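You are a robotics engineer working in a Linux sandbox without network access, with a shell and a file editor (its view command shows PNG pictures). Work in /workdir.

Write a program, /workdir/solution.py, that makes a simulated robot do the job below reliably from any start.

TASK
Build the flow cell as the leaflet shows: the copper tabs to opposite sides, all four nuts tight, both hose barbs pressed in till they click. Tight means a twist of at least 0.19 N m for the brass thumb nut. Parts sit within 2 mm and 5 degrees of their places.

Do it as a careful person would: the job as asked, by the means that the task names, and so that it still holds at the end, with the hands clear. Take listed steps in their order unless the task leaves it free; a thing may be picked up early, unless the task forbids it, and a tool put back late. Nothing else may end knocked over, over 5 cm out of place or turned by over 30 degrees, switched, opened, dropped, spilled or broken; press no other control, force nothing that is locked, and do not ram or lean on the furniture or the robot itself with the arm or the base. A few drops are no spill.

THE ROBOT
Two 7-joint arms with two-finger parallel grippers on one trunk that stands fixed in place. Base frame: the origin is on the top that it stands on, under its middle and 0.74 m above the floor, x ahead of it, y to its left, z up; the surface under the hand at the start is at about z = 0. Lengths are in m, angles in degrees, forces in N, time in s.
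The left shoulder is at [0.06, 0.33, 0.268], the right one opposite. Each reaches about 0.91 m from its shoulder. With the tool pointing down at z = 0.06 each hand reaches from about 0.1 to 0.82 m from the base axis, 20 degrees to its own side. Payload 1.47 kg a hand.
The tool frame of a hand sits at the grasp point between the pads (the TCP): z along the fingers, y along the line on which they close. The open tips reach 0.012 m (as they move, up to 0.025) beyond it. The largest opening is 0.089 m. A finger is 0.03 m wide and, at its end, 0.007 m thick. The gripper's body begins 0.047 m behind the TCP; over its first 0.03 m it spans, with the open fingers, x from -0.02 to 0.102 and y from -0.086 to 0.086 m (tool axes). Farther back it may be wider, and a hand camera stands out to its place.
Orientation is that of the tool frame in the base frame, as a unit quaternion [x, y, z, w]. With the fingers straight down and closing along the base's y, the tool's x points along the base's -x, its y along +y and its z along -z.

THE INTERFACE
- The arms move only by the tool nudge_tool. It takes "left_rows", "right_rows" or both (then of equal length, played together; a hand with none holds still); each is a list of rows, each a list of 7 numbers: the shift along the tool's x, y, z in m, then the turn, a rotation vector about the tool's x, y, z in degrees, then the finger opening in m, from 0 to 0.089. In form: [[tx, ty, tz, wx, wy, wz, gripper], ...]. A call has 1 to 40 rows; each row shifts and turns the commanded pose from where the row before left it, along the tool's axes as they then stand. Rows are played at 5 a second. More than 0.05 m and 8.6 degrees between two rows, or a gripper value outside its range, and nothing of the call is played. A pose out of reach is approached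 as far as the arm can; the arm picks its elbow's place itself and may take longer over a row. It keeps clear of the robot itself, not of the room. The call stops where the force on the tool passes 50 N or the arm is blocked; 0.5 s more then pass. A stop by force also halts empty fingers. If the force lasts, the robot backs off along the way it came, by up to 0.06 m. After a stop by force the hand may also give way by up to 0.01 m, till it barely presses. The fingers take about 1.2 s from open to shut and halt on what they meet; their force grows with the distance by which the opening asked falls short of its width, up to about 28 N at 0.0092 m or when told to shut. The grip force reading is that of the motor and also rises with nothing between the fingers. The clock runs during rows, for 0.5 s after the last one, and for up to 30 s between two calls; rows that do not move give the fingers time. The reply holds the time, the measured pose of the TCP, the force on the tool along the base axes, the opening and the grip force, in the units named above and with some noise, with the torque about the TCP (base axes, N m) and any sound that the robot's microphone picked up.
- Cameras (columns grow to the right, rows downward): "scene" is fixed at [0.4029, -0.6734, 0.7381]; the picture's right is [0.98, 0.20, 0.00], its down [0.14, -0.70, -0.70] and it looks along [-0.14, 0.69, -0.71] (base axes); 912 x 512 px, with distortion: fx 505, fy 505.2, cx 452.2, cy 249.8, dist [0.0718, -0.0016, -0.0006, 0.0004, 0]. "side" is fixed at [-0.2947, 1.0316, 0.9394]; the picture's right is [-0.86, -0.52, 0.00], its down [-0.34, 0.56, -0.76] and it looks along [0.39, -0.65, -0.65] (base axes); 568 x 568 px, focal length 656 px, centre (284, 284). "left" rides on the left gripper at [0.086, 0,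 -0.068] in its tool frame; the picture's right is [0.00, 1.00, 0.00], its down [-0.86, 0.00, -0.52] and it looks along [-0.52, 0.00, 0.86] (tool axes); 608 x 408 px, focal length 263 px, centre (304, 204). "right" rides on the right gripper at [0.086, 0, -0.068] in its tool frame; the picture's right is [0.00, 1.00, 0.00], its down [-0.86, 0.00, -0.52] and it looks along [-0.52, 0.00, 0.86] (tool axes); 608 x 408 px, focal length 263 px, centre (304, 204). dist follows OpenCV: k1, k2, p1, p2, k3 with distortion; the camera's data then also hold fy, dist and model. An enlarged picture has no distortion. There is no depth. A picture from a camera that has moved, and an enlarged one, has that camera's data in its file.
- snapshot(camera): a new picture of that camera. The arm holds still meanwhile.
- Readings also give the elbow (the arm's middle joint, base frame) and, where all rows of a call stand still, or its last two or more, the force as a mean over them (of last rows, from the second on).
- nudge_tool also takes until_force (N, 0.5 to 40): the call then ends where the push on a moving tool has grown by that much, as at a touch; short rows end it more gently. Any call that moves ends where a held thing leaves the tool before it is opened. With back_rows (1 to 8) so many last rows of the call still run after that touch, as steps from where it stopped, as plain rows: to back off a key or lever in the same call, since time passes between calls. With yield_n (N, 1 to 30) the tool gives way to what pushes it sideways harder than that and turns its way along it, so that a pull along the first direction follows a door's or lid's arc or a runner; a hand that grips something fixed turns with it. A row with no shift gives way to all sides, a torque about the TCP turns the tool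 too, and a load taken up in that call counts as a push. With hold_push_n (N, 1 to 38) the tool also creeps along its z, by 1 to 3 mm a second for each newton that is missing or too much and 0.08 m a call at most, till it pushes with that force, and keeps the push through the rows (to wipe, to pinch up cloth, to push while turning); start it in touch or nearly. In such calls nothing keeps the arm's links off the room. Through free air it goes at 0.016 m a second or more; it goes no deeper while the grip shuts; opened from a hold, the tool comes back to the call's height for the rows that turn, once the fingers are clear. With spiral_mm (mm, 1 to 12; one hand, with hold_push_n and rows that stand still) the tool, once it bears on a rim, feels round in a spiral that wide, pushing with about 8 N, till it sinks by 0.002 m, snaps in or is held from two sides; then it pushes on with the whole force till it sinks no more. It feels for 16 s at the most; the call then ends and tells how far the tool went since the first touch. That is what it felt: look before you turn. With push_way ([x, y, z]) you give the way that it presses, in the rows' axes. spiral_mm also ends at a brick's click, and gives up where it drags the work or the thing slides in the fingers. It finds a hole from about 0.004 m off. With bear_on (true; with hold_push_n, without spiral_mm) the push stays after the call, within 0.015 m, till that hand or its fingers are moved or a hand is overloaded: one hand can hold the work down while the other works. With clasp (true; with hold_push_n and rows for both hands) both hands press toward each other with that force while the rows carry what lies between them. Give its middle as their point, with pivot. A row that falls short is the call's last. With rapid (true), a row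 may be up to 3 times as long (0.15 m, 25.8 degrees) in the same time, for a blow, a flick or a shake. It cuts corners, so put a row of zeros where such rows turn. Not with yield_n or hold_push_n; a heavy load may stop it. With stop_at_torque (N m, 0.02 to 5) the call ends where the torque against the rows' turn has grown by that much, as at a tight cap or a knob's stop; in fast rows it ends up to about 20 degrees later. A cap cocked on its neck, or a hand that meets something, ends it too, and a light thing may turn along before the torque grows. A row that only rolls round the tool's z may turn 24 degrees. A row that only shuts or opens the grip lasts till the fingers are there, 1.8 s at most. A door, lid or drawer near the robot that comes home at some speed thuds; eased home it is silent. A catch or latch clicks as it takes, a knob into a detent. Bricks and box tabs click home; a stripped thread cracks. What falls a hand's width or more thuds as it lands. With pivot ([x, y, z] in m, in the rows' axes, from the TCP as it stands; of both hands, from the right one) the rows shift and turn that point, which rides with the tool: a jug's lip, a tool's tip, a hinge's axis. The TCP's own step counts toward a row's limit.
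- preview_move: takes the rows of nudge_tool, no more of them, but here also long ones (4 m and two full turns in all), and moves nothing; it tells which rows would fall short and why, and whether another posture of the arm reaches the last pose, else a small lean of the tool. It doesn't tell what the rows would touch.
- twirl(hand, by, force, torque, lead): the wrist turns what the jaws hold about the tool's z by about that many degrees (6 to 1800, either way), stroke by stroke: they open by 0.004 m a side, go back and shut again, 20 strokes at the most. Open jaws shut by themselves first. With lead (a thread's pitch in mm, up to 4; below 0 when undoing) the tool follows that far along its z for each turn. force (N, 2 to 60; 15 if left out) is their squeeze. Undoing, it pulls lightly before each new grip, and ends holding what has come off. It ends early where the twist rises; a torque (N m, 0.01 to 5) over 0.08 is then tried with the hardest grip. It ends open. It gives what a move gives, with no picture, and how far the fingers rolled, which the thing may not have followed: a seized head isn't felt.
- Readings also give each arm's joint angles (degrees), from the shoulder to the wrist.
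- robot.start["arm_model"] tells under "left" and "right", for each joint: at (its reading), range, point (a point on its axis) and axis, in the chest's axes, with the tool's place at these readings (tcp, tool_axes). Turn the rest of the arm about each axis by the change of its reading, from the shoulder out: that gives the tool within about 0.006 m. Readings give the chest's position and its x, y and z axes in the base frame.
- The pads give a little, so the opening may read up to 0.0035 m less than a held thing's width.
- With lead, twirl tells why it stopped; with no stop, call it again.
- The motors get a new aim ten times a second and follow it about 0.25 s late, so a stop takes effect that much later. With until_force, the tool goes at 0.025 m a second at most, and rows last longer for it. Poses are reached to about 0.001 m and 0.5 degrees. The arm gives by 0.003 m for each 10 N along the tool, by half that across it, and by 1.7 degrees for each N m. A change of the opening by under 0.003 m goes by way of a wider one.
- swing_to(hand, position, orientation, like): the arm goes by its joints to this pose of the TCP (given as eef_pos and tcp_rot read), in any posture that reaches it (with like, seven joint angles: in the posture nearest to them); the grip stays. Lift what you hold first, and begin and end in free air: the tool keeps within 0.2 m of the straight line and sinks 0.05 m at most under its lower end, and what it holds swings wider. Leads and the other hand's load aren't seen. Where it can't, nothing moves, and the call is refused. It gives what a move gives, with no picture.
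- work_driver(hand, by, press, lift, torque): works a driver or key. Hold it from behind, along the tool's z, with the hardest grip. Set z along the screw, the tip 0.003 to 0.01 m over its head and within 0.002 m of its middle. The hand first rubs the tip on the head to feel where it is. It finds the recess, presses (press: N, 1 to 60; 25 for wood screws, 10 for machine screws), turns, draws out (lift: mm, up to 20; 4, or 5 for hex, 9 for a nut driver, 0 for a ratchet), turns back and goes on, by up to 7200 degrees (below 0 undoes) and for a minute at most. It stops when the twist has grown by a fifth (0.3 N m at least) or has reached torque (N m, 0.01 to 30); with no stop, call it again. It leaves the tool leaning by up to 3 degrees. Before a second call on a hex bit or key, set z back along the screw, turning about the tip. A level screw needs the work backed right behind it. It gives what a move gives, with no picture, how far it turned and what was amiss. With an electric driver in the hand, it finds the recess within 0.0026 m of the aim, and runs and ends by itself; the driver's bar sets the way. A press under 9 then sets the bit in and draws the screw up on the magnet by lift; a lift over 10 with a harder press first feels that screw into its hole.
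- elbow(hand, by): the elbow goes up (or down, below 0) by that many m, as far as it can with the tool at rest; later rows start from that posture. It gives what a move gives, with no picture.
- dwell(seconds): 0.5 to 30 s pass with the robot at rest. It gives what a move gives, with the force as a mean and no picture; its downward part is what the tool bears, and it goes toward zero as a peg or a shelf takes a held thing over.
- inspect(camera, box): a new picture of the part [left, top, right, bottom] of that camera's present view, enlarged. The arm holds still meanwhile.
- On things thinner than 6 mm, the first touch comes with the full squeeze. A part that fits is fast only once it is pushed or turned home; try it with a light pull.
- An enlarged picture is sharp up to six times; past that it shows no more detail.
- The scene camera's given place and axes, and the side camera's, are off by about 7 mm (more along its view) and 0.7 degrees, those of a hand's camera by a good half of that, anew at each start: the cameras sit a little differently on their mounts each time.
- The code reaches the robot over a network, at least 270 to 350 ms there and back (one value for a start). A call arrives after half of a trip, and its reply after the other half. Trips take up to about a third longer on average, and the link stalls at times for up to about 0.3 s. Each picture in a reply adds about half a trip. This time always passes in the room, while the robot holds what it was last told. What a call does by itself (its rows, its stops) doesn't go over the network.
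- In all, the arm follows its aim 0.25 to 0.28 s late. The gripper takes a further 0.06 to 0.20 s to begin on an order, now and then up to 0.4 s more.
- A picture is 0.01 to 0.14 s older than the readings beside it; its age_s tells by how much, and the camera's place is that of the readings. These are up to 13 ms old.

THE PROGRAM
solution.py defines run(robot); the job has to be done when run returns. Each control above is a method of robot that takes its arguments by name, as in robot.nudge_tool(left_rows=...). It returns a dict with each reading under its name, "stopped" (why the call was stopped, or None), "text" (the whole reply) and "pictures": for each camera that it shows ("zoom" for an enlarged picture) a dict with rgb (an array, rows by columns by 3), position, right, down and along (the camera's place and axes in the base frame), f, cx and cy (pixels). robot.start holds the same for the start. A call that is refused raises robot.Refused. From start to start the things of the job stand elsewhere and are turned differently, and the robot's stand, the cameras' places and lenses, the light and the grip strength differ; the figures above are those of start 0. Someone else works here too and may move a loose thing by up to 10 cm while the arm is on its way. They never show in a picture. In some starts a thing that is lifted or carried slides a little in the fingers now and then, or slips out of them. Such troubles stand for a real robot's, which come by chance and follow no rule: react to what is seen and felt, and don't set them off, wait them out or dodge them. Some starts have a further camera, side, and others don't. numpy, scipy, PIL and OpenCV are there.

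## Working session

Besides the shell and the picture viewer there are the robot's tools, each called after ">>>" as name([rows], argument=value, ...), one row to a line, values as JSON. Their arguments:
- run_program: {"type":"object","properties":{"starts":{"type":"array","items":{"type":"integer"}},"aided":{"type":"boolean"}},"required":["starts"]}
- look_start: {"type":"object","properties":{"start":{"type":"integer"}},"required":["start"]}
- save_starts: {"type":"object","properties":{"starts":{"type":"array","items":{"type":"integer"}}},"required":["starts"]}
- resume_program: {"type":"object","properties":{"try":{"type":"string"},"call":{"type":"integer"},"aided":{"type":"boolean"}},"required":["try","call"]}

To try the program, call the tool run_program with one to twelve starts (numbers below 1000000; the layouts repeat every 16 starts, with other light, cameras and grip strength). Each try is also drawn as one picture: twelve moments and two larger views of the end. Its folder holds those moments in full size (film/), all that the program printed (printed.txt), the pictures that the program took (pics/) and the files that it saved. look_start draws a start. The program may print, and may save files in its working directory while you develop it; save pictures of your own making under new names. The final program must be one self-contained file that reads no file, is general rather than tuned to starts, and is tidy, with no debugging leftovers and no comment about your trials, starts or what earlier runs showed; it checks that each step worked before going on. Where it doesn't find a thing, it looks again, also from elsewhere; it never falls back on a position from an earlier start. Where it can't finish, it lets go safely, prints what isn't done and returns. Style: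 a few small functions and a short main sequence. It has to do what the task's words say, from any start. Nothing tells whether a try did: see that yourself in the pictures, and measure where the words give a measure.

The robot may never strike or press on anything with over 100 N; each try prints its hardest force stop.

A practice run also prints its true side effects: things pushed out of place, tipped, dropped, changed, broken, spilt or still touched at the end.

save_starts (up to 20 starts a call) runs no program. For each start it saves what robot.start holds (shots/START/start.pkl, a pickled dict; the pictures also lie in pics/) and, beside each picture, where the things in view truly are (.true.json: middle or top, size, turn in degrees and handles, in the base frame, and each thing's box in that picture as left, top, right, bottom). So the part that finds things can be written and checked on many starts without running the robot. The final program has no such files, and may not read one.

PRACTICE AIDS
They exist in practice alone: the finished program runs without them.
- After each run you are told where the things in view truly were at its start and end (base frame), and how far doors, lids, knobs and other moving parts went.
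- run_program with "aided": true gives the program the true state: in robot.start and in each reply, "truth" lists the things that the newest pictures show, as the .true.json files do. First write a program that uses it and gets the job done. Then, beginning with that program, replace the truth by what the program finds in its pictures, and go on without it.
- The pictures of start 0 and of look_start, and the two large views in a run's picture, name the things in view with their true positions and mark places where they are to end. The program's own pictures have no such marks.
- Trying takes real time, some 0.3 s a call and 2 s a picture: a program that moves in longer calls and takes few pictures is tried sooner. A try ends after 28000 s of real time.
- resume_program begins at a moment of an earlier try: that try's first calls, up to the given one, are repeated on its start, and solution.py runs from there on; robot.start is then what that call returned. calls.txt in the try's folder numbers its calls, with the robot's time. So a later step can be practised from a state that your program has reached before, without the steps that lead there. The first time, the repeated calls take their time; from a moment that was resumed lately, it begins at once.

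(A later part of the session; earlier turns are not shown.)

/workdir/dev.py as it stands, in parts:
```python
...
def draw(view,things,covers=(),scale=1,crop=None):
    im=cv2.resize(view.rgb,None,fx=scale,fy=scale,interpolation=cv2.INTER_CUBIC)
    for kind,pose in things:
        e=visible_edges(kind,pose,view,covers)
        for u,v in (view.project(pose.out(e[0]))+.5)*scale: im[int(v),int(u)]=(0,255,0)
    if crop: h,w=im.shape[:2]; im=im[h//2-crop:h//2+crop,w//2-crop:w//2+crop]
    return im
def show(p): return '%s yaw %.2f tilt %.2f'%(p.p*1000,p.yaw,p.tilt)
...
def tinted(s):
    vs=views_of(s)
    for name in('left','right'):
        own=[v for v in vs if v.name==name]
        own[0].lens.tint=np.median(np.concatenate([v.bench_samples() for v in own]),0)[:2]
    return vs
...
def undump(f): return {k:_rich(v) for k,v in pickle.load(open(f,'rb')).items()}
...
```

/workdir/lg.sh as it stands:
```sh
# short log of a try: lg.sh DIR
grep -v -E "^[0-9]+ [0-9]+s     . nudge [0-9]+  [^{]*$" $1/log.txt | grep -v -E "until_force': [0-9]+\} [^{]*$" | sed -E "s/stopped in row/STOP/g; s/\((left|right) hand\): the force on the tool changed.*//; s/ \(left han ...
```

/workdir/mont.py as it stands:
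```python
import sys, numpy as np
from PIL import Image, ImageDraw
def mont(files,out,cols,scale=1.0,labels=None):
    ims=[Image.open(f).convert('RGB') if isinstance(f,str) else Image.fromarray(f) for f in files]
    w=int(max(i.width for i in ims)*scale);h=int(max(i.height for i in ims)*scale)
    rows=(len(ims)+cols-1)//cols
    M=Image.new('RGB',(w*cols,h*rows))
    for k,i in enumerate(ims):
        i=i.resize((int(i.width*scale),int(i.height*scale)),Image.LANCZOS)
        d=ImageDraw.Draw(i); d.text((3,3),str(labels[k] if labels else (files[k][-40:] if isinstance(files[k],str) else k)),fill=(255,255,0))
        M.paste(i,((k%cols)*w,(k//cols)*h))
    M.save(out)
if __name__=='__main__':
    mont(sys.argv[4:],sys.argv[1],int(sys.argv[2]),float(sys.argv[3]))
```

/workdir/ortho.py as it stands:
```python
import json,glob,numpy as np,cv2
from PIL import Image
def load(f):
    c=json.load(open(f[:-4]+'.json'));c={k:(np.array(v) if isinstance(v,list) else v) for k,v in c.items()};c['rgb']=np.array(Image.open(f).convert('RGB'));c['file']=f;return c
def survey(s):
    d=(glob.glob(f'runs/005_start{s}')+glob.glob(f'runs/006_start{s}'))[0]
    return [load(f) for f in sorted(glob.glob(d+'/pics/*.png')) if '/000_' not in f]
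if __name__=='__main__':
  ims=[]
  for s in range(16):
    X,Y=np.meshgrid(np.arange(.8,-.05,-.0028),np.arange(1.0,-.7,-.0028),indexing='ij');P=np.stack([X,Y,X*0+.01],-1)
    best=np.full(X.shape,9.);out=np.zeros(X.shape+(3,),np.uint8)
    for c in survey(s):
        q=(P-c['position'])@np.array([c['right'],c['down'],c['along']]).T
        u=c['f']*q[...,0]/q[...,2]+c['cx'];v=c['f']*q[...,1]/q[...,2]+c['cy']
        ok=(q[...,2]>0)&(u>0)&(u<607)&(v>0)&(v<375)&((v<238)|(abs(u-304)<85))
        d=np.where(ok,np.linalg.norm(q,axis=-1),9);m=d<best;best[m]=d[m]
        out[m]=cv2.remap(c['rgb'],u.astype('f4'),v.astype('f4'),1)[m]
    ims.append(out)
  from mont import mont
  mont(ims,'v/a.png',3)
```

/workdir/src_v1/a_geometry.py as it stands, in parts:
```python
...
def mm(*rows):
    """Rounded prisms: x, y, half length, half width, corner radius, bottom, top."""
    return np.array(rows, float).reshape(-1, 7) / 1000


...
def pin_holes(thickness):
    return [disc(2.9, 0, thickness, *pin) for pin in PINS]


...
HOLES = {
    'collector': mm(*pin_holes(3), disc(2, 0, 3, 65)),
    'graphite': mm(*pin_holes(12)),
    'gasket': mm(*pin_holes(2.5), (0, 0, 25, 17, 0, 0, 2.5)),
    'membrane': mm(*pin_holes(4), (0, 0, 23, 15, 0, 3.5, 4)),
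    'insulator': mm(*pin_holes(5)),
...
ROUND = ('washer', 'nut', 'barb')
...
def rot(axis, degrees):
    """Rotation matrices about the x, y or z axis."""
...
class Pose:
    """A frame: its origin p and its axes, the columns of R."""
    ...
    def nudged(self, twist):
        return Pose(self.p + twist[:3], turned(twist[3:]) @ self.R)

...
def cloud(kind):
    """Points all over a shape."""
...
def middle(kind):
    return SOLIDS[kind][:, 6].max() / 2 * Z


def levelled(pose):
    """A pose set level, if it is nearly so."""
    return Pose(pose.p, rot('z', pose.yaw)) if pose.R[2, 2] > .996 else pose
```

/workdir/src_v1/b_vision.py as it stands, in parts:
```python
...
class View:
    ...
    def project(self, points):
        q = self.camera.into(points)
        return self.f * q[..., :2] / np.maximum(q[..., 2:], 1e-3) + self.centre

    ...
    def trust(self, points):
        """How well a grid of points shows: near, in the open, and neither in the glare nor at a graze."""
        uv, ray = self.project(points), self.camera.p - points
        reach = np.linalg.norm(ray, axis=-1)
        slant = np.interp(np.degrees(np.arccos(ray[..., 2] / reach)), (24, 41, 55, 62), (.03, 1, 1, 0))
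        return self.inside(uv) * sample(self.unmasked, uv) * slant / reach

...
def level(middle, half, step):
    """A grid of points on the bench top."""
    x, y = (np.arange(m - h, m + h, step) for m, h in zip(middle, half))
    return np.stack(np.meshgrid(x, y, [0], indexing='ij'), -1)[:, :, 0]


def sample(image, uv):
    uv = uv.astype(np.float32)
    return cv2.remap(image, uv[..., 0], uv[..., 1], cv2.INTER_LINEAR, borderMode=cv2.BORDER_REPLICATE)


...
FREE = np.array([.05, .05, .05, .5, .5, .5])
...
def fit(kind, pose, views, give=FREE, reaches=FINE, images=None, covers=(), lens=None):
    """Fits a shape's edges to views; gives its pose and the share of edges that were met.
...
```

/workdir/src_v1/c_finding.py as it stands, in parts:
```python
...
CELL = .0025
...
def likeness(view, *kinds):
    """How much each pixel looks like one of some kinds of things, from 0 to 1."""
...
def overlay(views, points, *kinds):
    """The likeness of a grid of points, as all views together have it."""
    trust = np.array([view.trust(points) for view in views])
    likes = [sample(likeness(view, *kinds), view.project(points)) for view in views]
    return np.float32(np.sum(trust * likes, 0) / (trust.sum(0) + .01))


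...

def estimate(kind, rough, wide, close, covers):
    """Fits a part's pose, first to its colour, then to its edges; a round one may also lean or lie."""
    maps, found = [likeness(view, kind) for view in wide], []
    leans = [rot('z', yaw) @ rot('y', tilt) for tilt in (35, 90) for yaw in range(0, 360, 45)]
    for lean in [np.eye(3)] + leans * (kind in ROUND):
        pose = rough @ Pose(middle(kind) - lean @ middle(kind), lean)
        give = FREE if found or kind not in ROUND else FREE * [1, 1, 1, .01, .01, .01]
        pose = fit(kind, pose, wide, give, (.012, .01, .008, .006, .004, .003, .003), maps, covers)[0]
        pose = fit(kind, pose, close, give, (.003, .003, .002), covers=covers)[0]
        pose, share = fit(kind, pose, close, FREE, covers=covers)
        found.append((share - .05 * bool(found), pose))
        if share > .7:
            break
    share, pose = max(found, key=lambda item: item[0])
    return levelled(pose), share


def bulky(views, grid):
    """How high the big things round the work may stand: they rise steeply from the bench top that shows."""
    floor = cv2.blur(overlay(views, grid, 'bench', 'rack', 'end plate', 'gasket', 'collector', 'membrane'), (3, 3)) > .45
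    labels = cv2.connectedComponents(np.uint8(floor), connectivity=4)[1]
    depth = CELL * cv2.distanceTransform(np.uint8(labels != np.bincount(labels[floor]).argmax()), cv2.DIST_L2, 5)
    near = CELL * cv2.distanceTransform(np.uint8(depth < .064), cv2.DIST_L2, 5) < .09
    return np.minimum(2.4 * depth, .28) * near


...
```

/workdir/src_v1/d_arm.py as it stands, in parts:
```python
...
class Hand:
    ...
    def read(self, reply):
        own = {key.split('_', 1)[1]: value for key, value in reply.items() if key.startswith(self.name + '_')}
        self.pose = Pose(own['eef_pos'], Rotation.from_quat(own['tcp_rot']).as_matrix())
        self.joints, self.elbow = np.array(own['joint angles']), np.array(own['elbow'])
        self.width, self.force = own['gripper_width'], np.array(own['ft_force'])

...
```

```bash
cd /workdir && grep -n -B8 -A16 "TROUBLE.*left the tool" runs/022_start5/log.txt | cut -c1-230 | head -100; python3 mont.py /tmp/a.png 2 1 runs/022_start0/k053_354_endplate.jpg runs/022_start0/k054_354_endplate.jpg
```

```text
63-99 199s     l nudge 6 {'until_force': 4} (421.9 383.3 45.8 y-87.6 t0.1) F [-0.2 -0.4 -0.1] w62.0/0 J [82 -51 -93 145 -66 57 -49]  
64-100 201s     l nudge 6 {'until_force': 4} (422.2 383.3 42.2 y-87.6 t0.1) F [ 0.3 -0.1 -0.3] w62.0/0 J [82 -51 -94 144 -67 57 -49]  
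65-100 201s early 0.416
66-101 203s     l nudge 2  (422.3 383.4 41.4 y-87.5 t0.3) F [-0.4 -1.   0.1] w52.1/28 J   
67-102 205s     l nudge 4  (423.1 384.0 51.8 y-87.5 t0.3) F [-0.6 -0.8 -0.1] w52.1/27 J   
68-103 206s     l nudge 2  (421.7 383.4 77.7 y-87.5 t0.3) F [-0.1  0.2 -1.8] w52.1/27 J   
69-103 206s set down [1.853 (260.0 30.0 0.0 y30.0 t0.0)]
70-105 210s     l nudge 17  (337.1 206.0 167.7 y-119.6 t0.4) F [-2.2 -0.7 -1.4] w0.0/15 J [87 -53 -56 151 -44 72 -58] {'stopped': 'stopped in row 10 (left hand): the held thing left the tool', 'heard': 'thud', 'stopped in row 10 (
71:105 210s TROUBLE uncovering the parts the left hand was stopped in row 10 (left hand): the held thing left the tool; the commanded pose is now the measured one
72-106 212s     l nudge 2  (339.2 208.5 168.6 y-118.9 t0.4) F [-0.1  0.1  0.4] w0.0/15 J   
73-107 214s     l nudge 2  (339.2 208.5 168.5 y-118.9 t0.4) F [ 0.4 -0.4 -0.4] w57.8/0 J   
74-108 216s     l nudge 4  (338.4 208.1 182.0 y-118.9 t0.4) F [-0.2  0.9  0.2] w57.8/0 J   
75-109 217s     l nudge 2  (337.4 207.8 220.7 y-118.9 t0.4) F [-0.1  0.3  0.4] w57.8/0 J   
76-111 224s     l nudge 27  (193.8 622.0 348.0 y65.3 t0.3) F [-0.9 -0.1 -0.3] w57.8/0 J [8 -53 -44 122 -34 99 37]  
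77-112 224s preview right hand would fall short: row 12, 13 (row 12: joint 7 at its end (1 is at the shoulder); short by 0.008 m and 3.0 degrees; another posture of the arm reaches the last pose)
78-113 226s     r nudge 7  (195.7 -619.1 246.4 y-65.0 t0.3) F [-0.2  0.6 -0.5] w89.0/0 J [-150 86 129 135 -58 112 58]  
79-114 229s     r swing 0  (289.5 -470.8 247.7 y52.7 t3.5) F [ 0.3  0.6 -0.1] w89.0/0 J [-111 95 136 140 -55 125 -16]  
80-115 234s     r swing 0  (289.3 -188.9 247.8 y170.3 t7.4) F [ 0.7 -0.6 -0.4] w89.0/0 J [-39 -81 45 148 47 96 173]  
81-116 237s     r swing 0  (243.5 -43.6 247.8 y-79.8 t10.6) F [ 0.7  1.  -0.3] w89.0/0 J [50 -32 2 145 11 61 127]  
82-118 240s     r nudge 9  (354.7 130.8 192.1 y-79.9 t10.6) F [-0.1  0.6 -0.9] w89.0/0 J [49 11 6 111 8 50 130]  
83-119 240s sighted graphite [[-0.530 (394.4 278.9 52.0 y84.0 t0.0)] [-0.452 (386.9 228.9 91.0 y108.0 t0.0)] [-0.374 (394.4 328.9 0.0 y84.0 t0.0)]]
84-122 250s     r nudge 38  (318.5 249.6 209.5 y-160.1 t11.0) F [-0.2 -1.1 -0.1] w89.0/0 J [36 35 45 84 -36 67 -112]  
85-123 250s sighted graphite [[-0.361 (394.4 318.9 13.0 y78.0 t0.0)] [-0.350 (334.4 288.9 91.0 y90.0 t0.0)] [-0.237 (394.4 233.9 91.0 y84.0 t0.0)]]
86-124 250s measured [[(397.7 339.9 6.7 y82.2 t12.5) 0.421 graphite]]
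87-124 250s plan left (8.1 0.0 29.4 y180.0 t15.0) (398.1 341.5 37.2 y-97.7 t2.6)
--
184-234 472s     l nudge 3  (176.0 634.3 55.5 y91.3 t15.0) F [-0.3  0.7  0.2] w62.4/0 J   
185-235 475s     l nudge 7 {'until_force': 4} (177.6 628.8 34.1 y91.3 t15.0) F [ 0.   0.  -0.3] w62.4/0 J [60 -7 -132 147 0 42 20]  
186-236 477s     l nudge 7 {'until_force': 4} (176.9 627.3 28.3 y91.3 t15.0) F [0.  0.1 0.8] w62.4/0 J [60 -8 -132 148 -2 41 21]  
187-236 477s early -0.907
188-237 479s     l nudge 2  (176.8 627.3 28.4 y91.2 t14.9) F [ 0.3  0.4 -0.6] w51.8/27 J   
189-238 480s     l nudge 4  (176.0 629.2 38.7 y91.1 t14.8) F [ 0.1  0.2 -0.6] w51.8/27 J   
190-239 482s     l nudge 2  (175.1 631.0 63.3 y91.2 t14.9) F [ 0.2 -0.1 -0.1] w51.8/27 J   
191-241 487s     l nudge 28  (328.0 374.5 173.3 y-17.2 t15.0) F [-0.3 -0.1  0.8] w0.0/15 J [116 43 -126 147 24 75 -49] {'stopped': 'stopped in row 19 (left hand): the held thing left the tool', 'heard': 'thud', 'stopped in row 19 
192:241 487s TROUBLE putting in the graphite the left hand was stopped in row 19 (left hand): the held thing left the tool; the commanded pose is now the measured one
193-242 488s     l nudge 2  (326.9 376.3 172.9 y-16.7 t15.0) F [0.8 0.7 0.2] w0.0/15 J   
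194-243 490s     l nudge 2  (326.9 376.3 172.8 y-16.7 t15.0) F [-0.4 -0.5 -0.3] w58.0/0 J   
195-244 492s     l nudge 4  (329.9 374.7 184.9 y-16.8 t14.9) F [-0.6  0.6  1.4] w58.0/0 J   
196-245 493s     l nudge 2  (329.8 376.3 223.1 y-16.8 t14.9) F [0.  0.3 0.2] w58.0/0 J   
197-245 493s ==== graphite (330.1 375.5 35.0 y-16.7 t0.0)
198-247 497s     l nudge 6  (408.1 345.9 193.1 y-19.9 t10.7) F [-0.4 -0.5 -0.5] w88.8/0 J [109 32 -117 134 23 73 -43]  
199-248 497s sighted graphite [[-0.511 (337.6 435.5 52.0 y174.0 t0.0)] [-0.322 (382.6 413.0 91.0 y12.0 t0.0)] [-0.264 (292.6 468.0 13.0 y0.0 t0.0)]]
200-251 502s     l nudge 13  (379.2 508.7 208.8 y60.0 t10.9) F [0.1 0.4 0.2] w88.8/0 J [75 29 -116 129 29 78 4]  
201-252 502s sighted graphite [[-0.368 (295.1 465.5 13.0 y0.0 t0.0)] [-0.322 (340.1 533.0 91.0 y90.0 t0.0)] [-0.239 (350.1 428.0 65.0 y174.0 t0.0)]]
202-253 502s measured [[(300.6 466.9 18.8 y2.9 t10.4) 0.961 graphite]]
203-253 502s plan left (0.0 0.0 26.3 y180.0 t0.0) (300.2 462.2 44.7 y-177.1 t10.4)
204-255 509s     l nudge 19  (299.5 448.5 117.5 y-177.1 t10.7) F [-0.8  0.3 -0.1] w61.6/0 J [96 83 -111 164 64 79 114]  
205-256 509s hover (300.2 466.0 19.5 y2.9 t10.4) 0.962
206-257 511s     l nudge 3  (300.1 458.5 67.7 y-177.1 t10.1) F [ 0.3 -0.2  0. ] w61.6/0 J   
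207-258 513s     l nudge 6 {'until_force': 4} (300.9 461.5 49.3 y-177.1 t10.0) F [-0.6  0.   0.4] w61.6/0 J [91 78 -94 165 81 70 110]  
208-259 516s     l nudge 6 {'until_force': 4} (300.5 461.5 44.7 y-177.1 t10.6) F [0.5 0.6 0.1] w61.6/0 J [91 78 -93 165 82 69 110]  
--
309-360 684s     r nudge 3  (252.0 328.4 59.5 y-4.2 t0.1) F [-0.7  0.5  0.2] w62.2/0 J   
310-361 686s     r nudge 6 {'until_force': 4} (252.0 326.0 39.1 y-4.2 t0.1) F [ 0.1 -0.5  0. ] w62.2/0 J [-79 -69 126 61 52 72 57]  
311-362 688s     r nudge 6 {'until_force': 4} (250.8 326.5 34.6 y-4.2 t0.1) F [0.8 0.4 1.2] w62.2/0 J [-79 -69 126 61 53 72 57]  
312-362 688s early -0.032
313-363 690s     r nudge 2  (251.0 326.5 36.8 y-4.1 t0.0) F [-0.7  0.1  4.5] w51.9/27 J   
314-364 692s     r nudge 4  (251.0 326.4 42.6 y-4.1 t0.0) F [0.9 0.9 0.8] w51.9/27 J   
315-365 693s     r nudge 2  (252.7 325.7 68.1 y-4.1 t0.0) F [ 0.4 -0.4 -0.4] w51.9/27 J   
316-367 696s     r nudge 17  (257.5 307.3 170.1 y7.2 t0.0) F [ 1.2 -0.5  0.7] w8.4/1 J [-99 -45 166 63 10 74 61] {'stopped': 'stopped in row 6 (right hand): the held thing left the tool', 'heard': 'thud', 'stopped in row 6 (right 
317:367 696s TROUBLE putting in the gasket the right hand was stopped in row 6 (right hand): the held thing left the tool; the commanded pose is now the measured one
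318-368 697s     r nudge 2  (257.1 307.5 170.0 y7.2 t0.2) F [-0.3 -0.8  0.7] w0.2/15 J   
319-369 700s     r nudge 2  (257.1 307.5 169.9 y7.2 t0.1) F [0.1 0.2 0.1] w58.0/0 J   
320-370 701s     r nudge 4  (258.2 307.7 182.4 y7.2 t0.1) F [0.4 0.7 0.3] w58.0/0 J   
321-371 703s     r nudge 2  (258.4 305.9 220.9 y7.2 t0.1) F [-0.2  0.1  0.2] w58.0/0 J   
322-371 703s ==== gasket (269.1 309.1 35.0 y-172.8 t0.0)
323-373 707s     r nudge 10  (331.5 257.8 186.0 y-40.1 t11.0) F [-1.6 -0.1  0.6] w88.7/0 J [-93 -42 140 73 38 75 85]  
324-374 707s sighted gasket [[-0.716 (284.1 381.6 13.0 y150.0 t0.0)] [-0.208 (339.1 356.6 0.0 y150.0 t0.0)] [-0.182 (316.6 299.1 91.0 y66.0 t0.0)]]
325-377 711s     r nudge 8  (297.8 302.0 164.8 y-80.0 t10.8) F [ 0.2  0.9 -0.2] w88.7/0 J [-83 -45 136 76 41 64 128]  
326-378 711s sighted gasket [[-0.726 (284.1 381.6 13.0 y150.0 t0.0)] [-0.206 (344.1 346.6 13.0 y150.0 t0.0)] [-0.173 (224.1 416.6 13.0 y150.0 t0.0)]]
327-379 711s measured [[(284.0 382.4 12.8 y149.9 t0.0) 0.944 gasket]]
328-379 711s plan left (0.0 0.0 20.3 y-0.0 t0.0) (284.0 382.4 33.1 y149.9 t0.0)
329-381 720s     r nudge 33  (195.7 -619.9 350.2 y-65.1 t0.1) F [-0.5 -0.2  0.6] w88.7/0 J [-122 91 148 115 -57 140 73]  
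330-383 725s     l nudge 14  (283.5 383.6 108.4 y149.9 t0.2) F [ 0.7 -0.7  0.1] w61.6/0 J [103 85 -115 166 64 91 86]  
331-384 725s hover (283.8 381.6 14.8 y150.2 t0.1) 0.996
332-385 727s     l nudge 3  (281.5 383.0 58.9 y150.0 t0.0) F [-0.4 -0.1 -0.2] w61.6/0 J   
333-386 729s     l nudge 6 {'until_force': 4} (284.8 381.8 38.7 y150.0 t0.1) F [-0.3  0.3 -0.4] w61.6/0 J [105 81 -97 170 82 82 85]  
```

View /tmp/a.png

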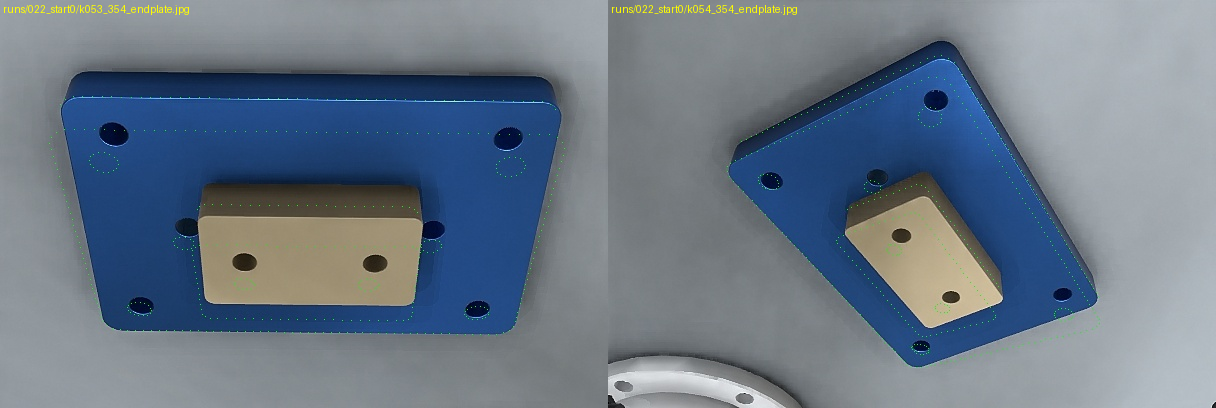

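```bash
cd /workdir && ls shots/3 shots/3/pics runs/022_start3/film | head -40; python3 mont.py /tmp/a.png 2 1 shots/3/pics/000_scene.png $(ls shots/3/pics/*side.png 2>/dev/null)
```

```text
runs/022_start3/film:
00_0s.png
01_29s.png
02_74s.png
03_100s.png
04_155s.png
05_199s.png
06_284s.png
07_360s.png
08_450s.png
09_562s.png
10_771s.png
11_888s.png

shots/3:
pics
start.pkl

shots/3/pics:
000_left.json
000_left.png
000_left.true.json
000_right.json
000_right.png
000_right.true.json
000_scene.json
000_scene.png
000_scene.true.json
000_side.json
000_side.png
000_side.true.json
```

View /tmp/a.png

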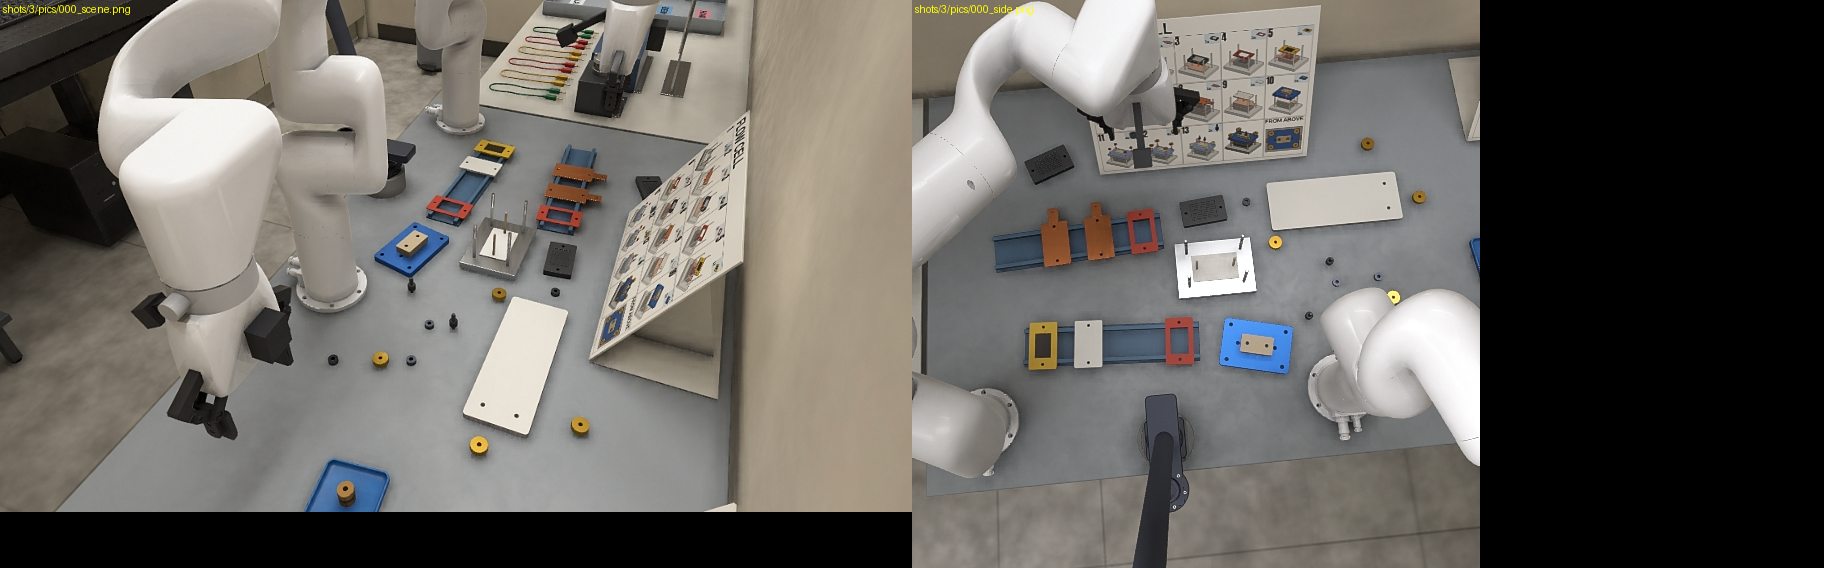

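```bash
cd /workdir && cat > t6.py <<'EOF'
from dev import *
import sys
ims=[]
G=level((.42,.05),(.48,1),CELL)
for s in range(16):
    vs=tinted(s)
    fl=overlay(vs,G,'bench')
    tr=np.sum([v.trust(G) for v in vs],0)
    prof=(fl>.5).sum(1)*CELL
    xs=G[:,0,0]
    rgb=np.sum([sample(v.rgb,v.project(G))*v.trust(G)[...,None] for v in vs],0)/(tr[...,None]+1e-3)
    last=[xs[np.flatnonzero(prof>t).max()] for t in (.1,.2,.3)]
    print(s,np.round(last,3),'seen to',xs[np.flatnonzero((tr>.05).sum(1)>100).max()].round(3))
    if s in (0,3,4,6,8,9): ims.append(np.hstack([rgb,np.dstack([fl*255]*3)]).astype(np.uint8)[::-1,::-1])
cv2.imwrite('/tmp/a.png',cv2.resize(np.vstack(ims),None,fx=.7,fy=.7,interpolation=cv2.INTER_AREA)[...,::-1])
EOF
python3 t6.py
```

```text
0 [0.73 0.73 0.73] seen to 0.898
1 [0.74 0.74 0.74] seen to 0.898
2 [0.74 0.74 0.73] seen to 0.898
3 [0.73 0.73 0.73] seen to 0.898
4 [0.69 0.69 0.69] seen to 0.898
5 [0.81 0.73 0.73] seen to 0.898
6 [0.69 0.68 0.68] seen to 0.898
7 [0.74 0.74 0.73] seen to 0.898
8 [0.75 0.74 0.74] seen to 0.898
9 [0.68 0.68 0.68] seen to 0.898
10 [0.74 0.74 0.73] seen to 0.898
11 [0.74 0.74 0.73] seen to 0.898
12 [0.74 0.74 0.73] seen to 0.898
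13 [0.73 0.73 0.73] seen to 0.898
14 [0.78 0.73 0.73] seen to 0.898
15 [0.73 0.73 0.73] seen to 0.898
```

View /tmp/a.png

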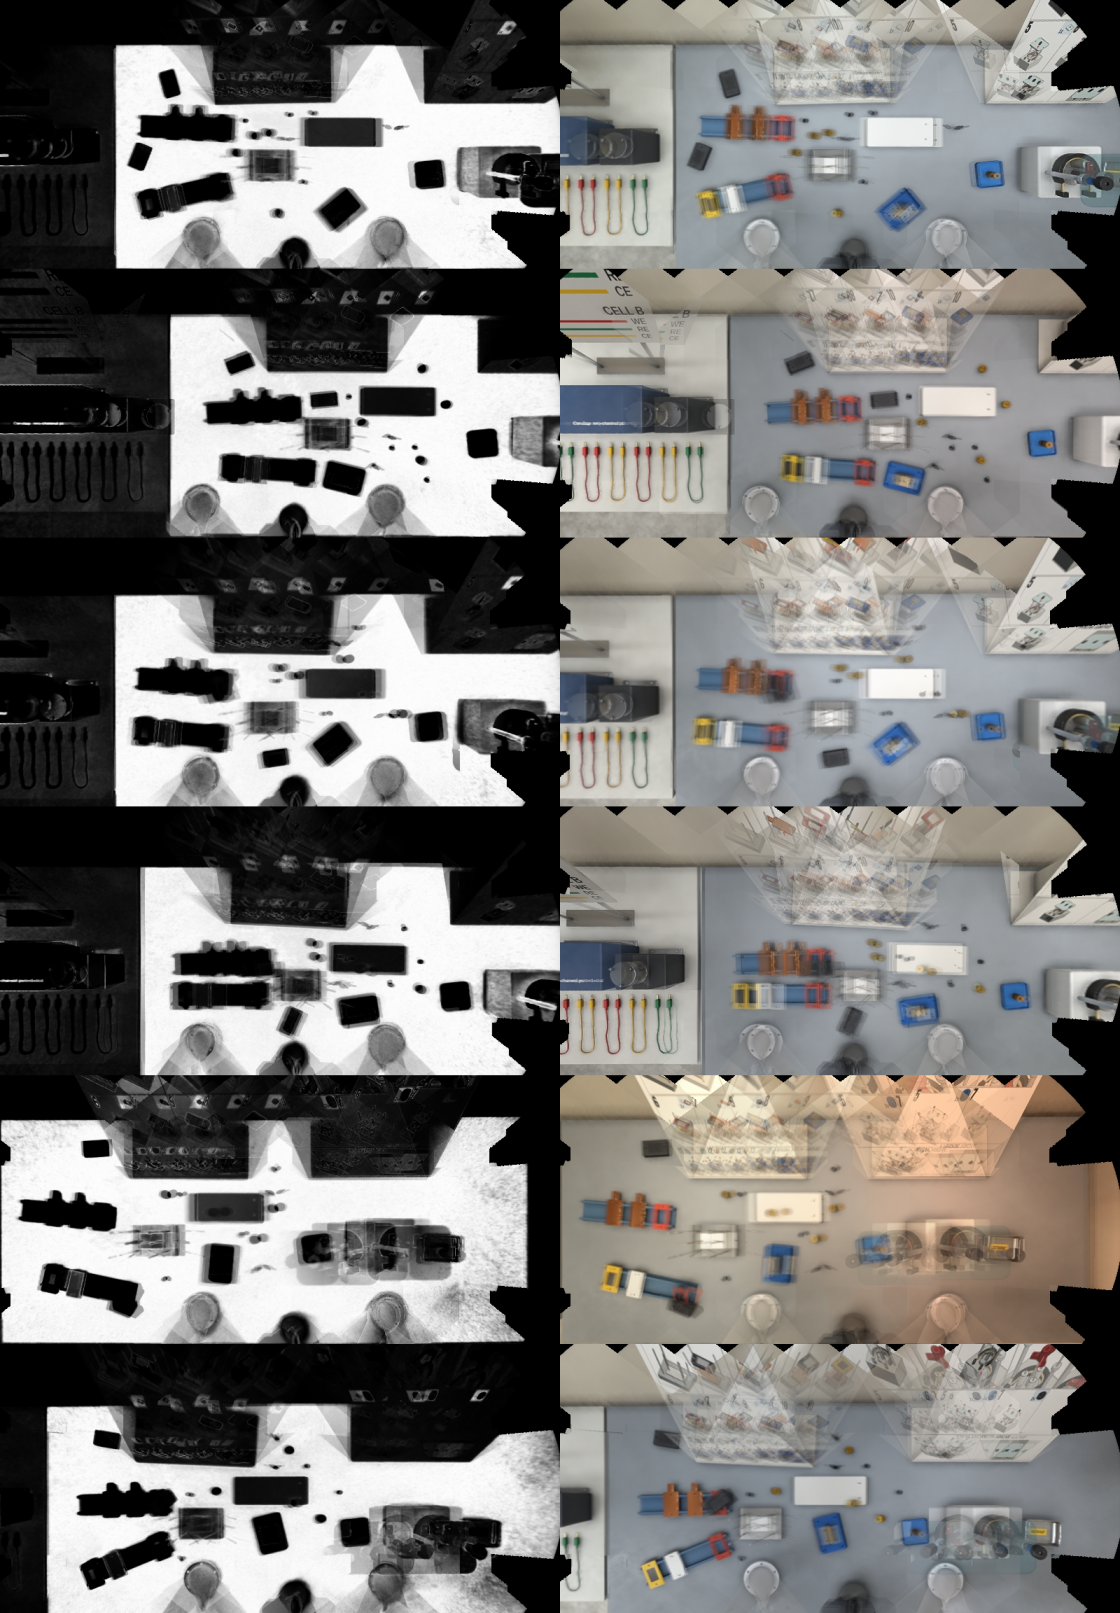

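```bash
cd /workdir && cat runs/022_*/log.txt | grep " preview " | sed -E 's/^[0-9]+ [0-9]+s preview //; s/[0-9.]+/N/g; s/(N, )+/N../g; s/(left|right) hand//' | sort | uniq -c | sort -rn | cut -c1-330 | head -30; grep -h REFUSED runs/022_*/log.txt | cut -c1-300 | head; for s in 5 3 11; do echo == $s; grep -E " cell |hover|early|entry|seated|TROUBLE|measured" runs/022_start$s/log.txt | awk '/end plate/{exit} {print}' | awk '/ cell /{for(i=1;i<=NF;i++) if($i=="moved"){ if($(i+1)>2.2||$(i-1)<.75||$NF<.55) print}; next} /entry/{if($NF!="0.]")print; next} /early/{if($NF>1.5)print;next} /hover/{if($NF<.8)print;next} /measured/{if($(NF-1)<.8)print;next} /seated/{next} {print}' | cut -c1-150; done
```

```text
     24  would fall short: row N..N (row N: the arm would meet the other arm; short by N m and N degrees; no clear posture reaches the last pose from here; it does with the tool turned by [N..N] degrees about the base axes)
      2  would fall short: row N..N (row N: joint N at its end (N is at the shoulder); short by N m and N degrees; another posture of the arm reaches the last pose)
      1  would fall short: row N..N (row N: joint N..N at its end (N is at the shoulder); short by N m and N degrees; another posture of the arm reaches the last pose)
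== 5
94 186s measured [[(421.7 383.7 15.5 y92.4 t0.0) 0.412 graphite]]
97 195s hover (421.1 383.9 16.7 y91.5 t0.1) 0.589
124 250s measured [[(397.7 339.9 6.7 y82.2 t12.5) 0.421 graphite]]
129 267s hover (398.4 340.8 5.6 y82.4 t12.0) 0.478
334 639s cell membrane (-1.5 -0.7 107.5 y0.5 t1.9) 0.986 moved 3.621 base (311.0 179.9 -0.0 y89.9 t0.0) 0.610
387 731s early 1.514
== 3
114 208s cell collector (-0.9 -0.8 113.2 y0.8 t0.3) 0.980 moved 0.854 base (310.2 -119.3 -0.0 y88.8 t0.0) 0.456
== 11
```

```bash
cd /workdir && python3 - <<'EOF'
from dev import *
ims=[]
for f in ('d0094_graphite','d0124_graphite'):
    d=undump(f'runs/022_start5/{f}.pkl')
    ks=sorted(glob.glob(f'runs/022_start5/k*_{int(f[1:5])}_graphite.jpg'))
    ims.append(np.hstack([v.rgb for v in d['wide']]+[cv2.imread(k)[...,::-1] for k in ks]))
cv2.imwrite('/tmp/a.png',cv2.resize(np.vstack(ims),None,fx=.8,fy=.8,interpolation=cv2.INTER_AREA)[...,::-1])
EOF
```

```text
(no output)
```

View /tmp/a.png

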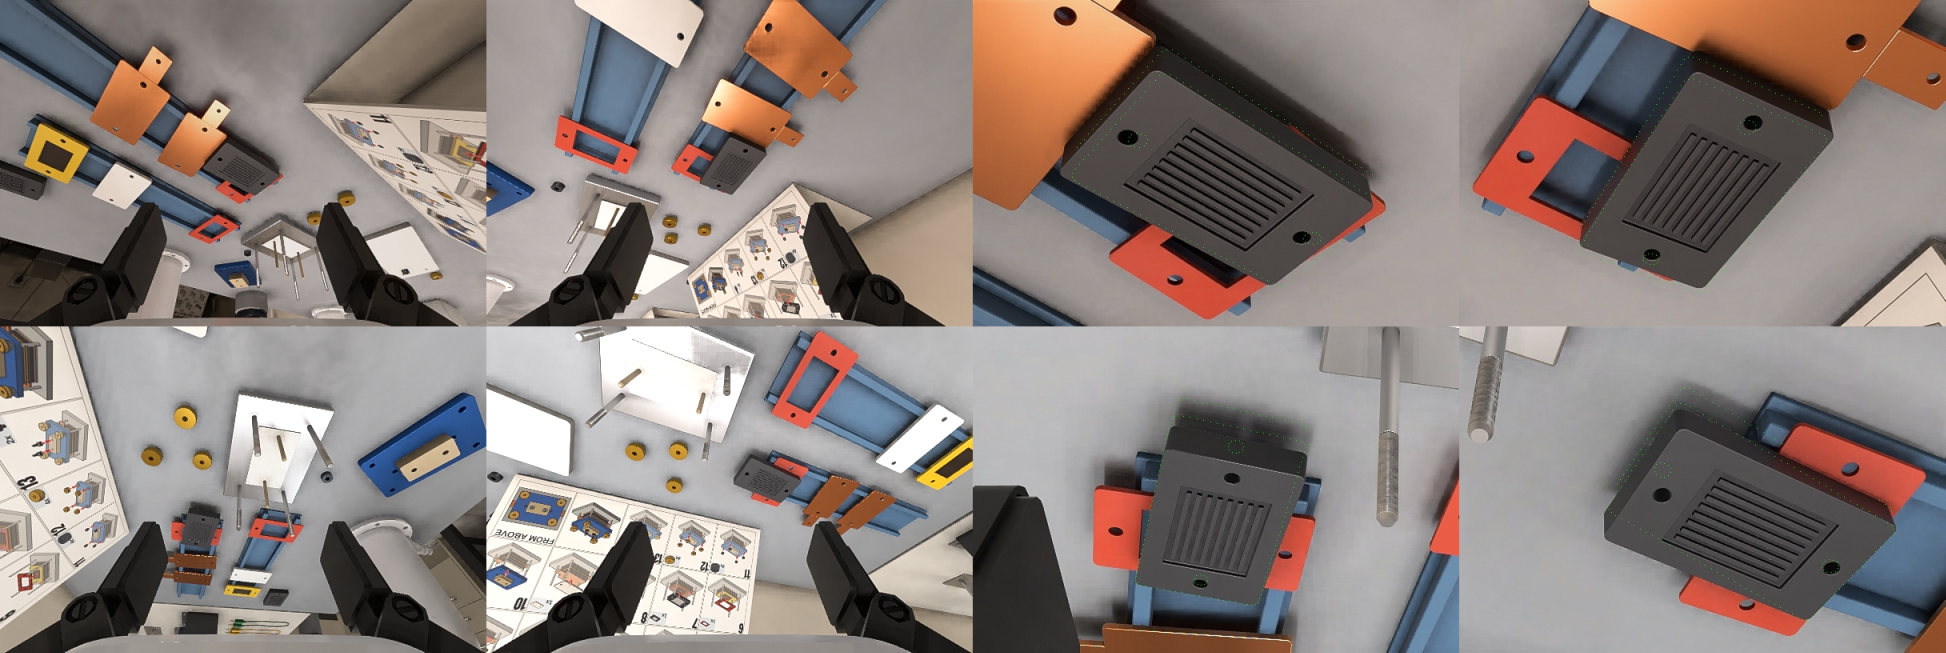

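```bash
cd /workdir && python3 - <<'EOF'
import re
s=open('src/c_finding.py').read()
a=s.index('def estimate');b=s.index('def bulky')
s=s[:a]+'''def polish(kind, pose, views, covers, spread, tries):
    """Fits a shape's edges, beginning again near the best pose so far till nearly all of them are met."""
    best, chance = (pose, 0), np.random.default_rng(0)
    for attempt in range(tries):
        twist = chance.normal(size=6) * spread * (attempt > 0) * chance.uniform(.4, 1.2)
        twist[3:] /= np.abs(cloud(kind)).max()
        pose = fit(kind, best[0].nudged(twist), views, FREE, (.004, .003, .003, .002), covers=covers)[0]
        best = max(best, fit(kind, pose, views, covers=covers), key=lambda item: item[1])
        if best[1] > (.7 if kind in ROUND else .8):
            break
    return best


def estimate(kind, rough, wide, close, covers):
    """Fits a part's pose, first to its colour, then to its edges; a round one may also lean or lie."""
    maps, found = [likeness(view, kind) for view in wide], [polish(kind, rough, close, covers, 0, 1)]
    leans = [rot('z', yaw) @ rot('y', tilt) for tilt in (35, 90) for yaw in range(0, 360, 45)]
    for lean in [np.eye(3)] + leans * (kind in ROUND):
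        if found[-1][1] < .7:
            pose = rough @ Pose(middle(kind) - lean @ middle(kind), lean)
            give = FREE if len(found) > 1 or kind not in ROUND else FREE * [1, 1, 1, .01, .01, .01]
            pose = fit(kind, pose, wide, give, (.012, .01, .008, .006, .004, .003, .003), maps, covers)[0]
            found.append(polish(kind, fit(kind, pose, close, give, (.003, .003, .002), covers=covers)[0], close, covers, 0, 1))
    pose, share = polish(kind, max(found, key=lambda item: item[1])[0], close, covers, .002 if kind in ROUND else .005, 30)
    return levelled(pose), share


'''+s[b:]
open('src/c_finding.py','w').write(s)
EOF
cat > t7.py <<'EOF'
from dev import *
import sys,time,re
for f in sorted(sum([glob.glob(a) for a in sys.argv[1:]],[])):
    kind=re.search(r'd\d+_(\w+)\.pkl',f).group(1).replace('endplate','end plate')
    if kind in('cell','calib'): continue
    d=undump(f);t=time.time()
    p,s=estimate(kind,d['rough'],d['wide'],d['close'],d['covers'])
    print(f[5:],show(p),'%.2f'%s,'%.1fs'%(time.time()-t),flush=True)
EOF
python3 t7.py 'runs/022_start5/d*graphite.pkl' 'runs/022_start0/d0[34]*endplate.pkl' 'runs/022_start5/d0[0-4]*gasket.pkl'
```

```text
022_start0/d0354_endplate.pkl [ 154.99 -167.22   -0.24] yaw 129.61 tilt 0.00 0.93 0.2s
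022_start0/d0408_endplate.pkl [ 258.73 -472.16   -2.8 ] yaw 6.60 tilt 0.00 0.26 1.8s
022_start0/d0462_endplate.pkl [ 349.78 -460.62   -5.05] yaw 9.38 tilt 8.30 0.11 2.2s
022_start5/d0086_graphite.pkl [176.66 630.81  -0.23] yaw 91.08 tilt 0.00 1.00 0.1s
022_start5/d0094_graphite.pkl [420.96 387.49  16.66] yaw 91.20 tilt 0.00 0.97 0.1s
022_start5/d0124_graphite.pkl [395.38 325.39  14.96] yaw 81.94 tilt 0.00 0.57 1.0s
022_start5/d0230_graphite.pkl [176.68 630.66  -0.05] yaw 91.14 tilt 0.00 0.99 0.1s
022_start5/d0253_graphite.pkl [300.56 466.88  18.8 ] yaw 2.91 tilt 10.39 0.96 0.2s
022_start5/d0290_gasket.pkl [402.56 359.59  13.97] yaw -2.89 tilt 0.00 1.00 0.1s
022_start5/d0356_gasket.pkl [263.12 325.22  14.33] yaw 175.77 tilt 0.00 0.99 0.1s
022_start5/d0379_gasket.pkl [283.97 382.36  12.78] yaw 149.88 tilt 0.00 0.94 0.1s
022_start5/d0420_graphite.pkl [260.7   30.47  -0.47] yaw -0.23 tilt 0.00 0.99 0.1s
```

```bash
cd /workdir && python3 - <<'EOF'
from dev import *
import dev
HOLES['graphite']=mm(*pin_holes(12),(0,0,25,17,0,11,12))
ims=[]
for f in ('d0094_graphite','d0124_graphite'):
    d=undump(f'runs/022_start5/{f}.pkl')
    p,s=estimate('graphite',d['rough'],d['wide'],d['close'],d['covers']);print(show(p),s)
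    p,s=polish('graphite',p,d['close'],d['covers'],.004,100);print(show(p),s)
    ims.append(np.hstack([draw(v,[('graphite',p)],d['covers'],1) for v in d['close']]))
cv2.imwrite('/tmp/a.png',np.vstack(ims)[...,::-1])
EOF
```

```text
[420.96 387.46  16.7 ] yaw 91.21 tilt 0.00 0.9029126213592233
[420.96 387.46  16.7 ] yaw 91.21 tilt 0.33 0.9048543689320389
[395.57 325.63  14.76] yaw 81.94 tilt 0.00 0.5527950310559007
[396.57 336.55  15.77] yaw 81.71 tilt 0.33 0.8488612836438924
```

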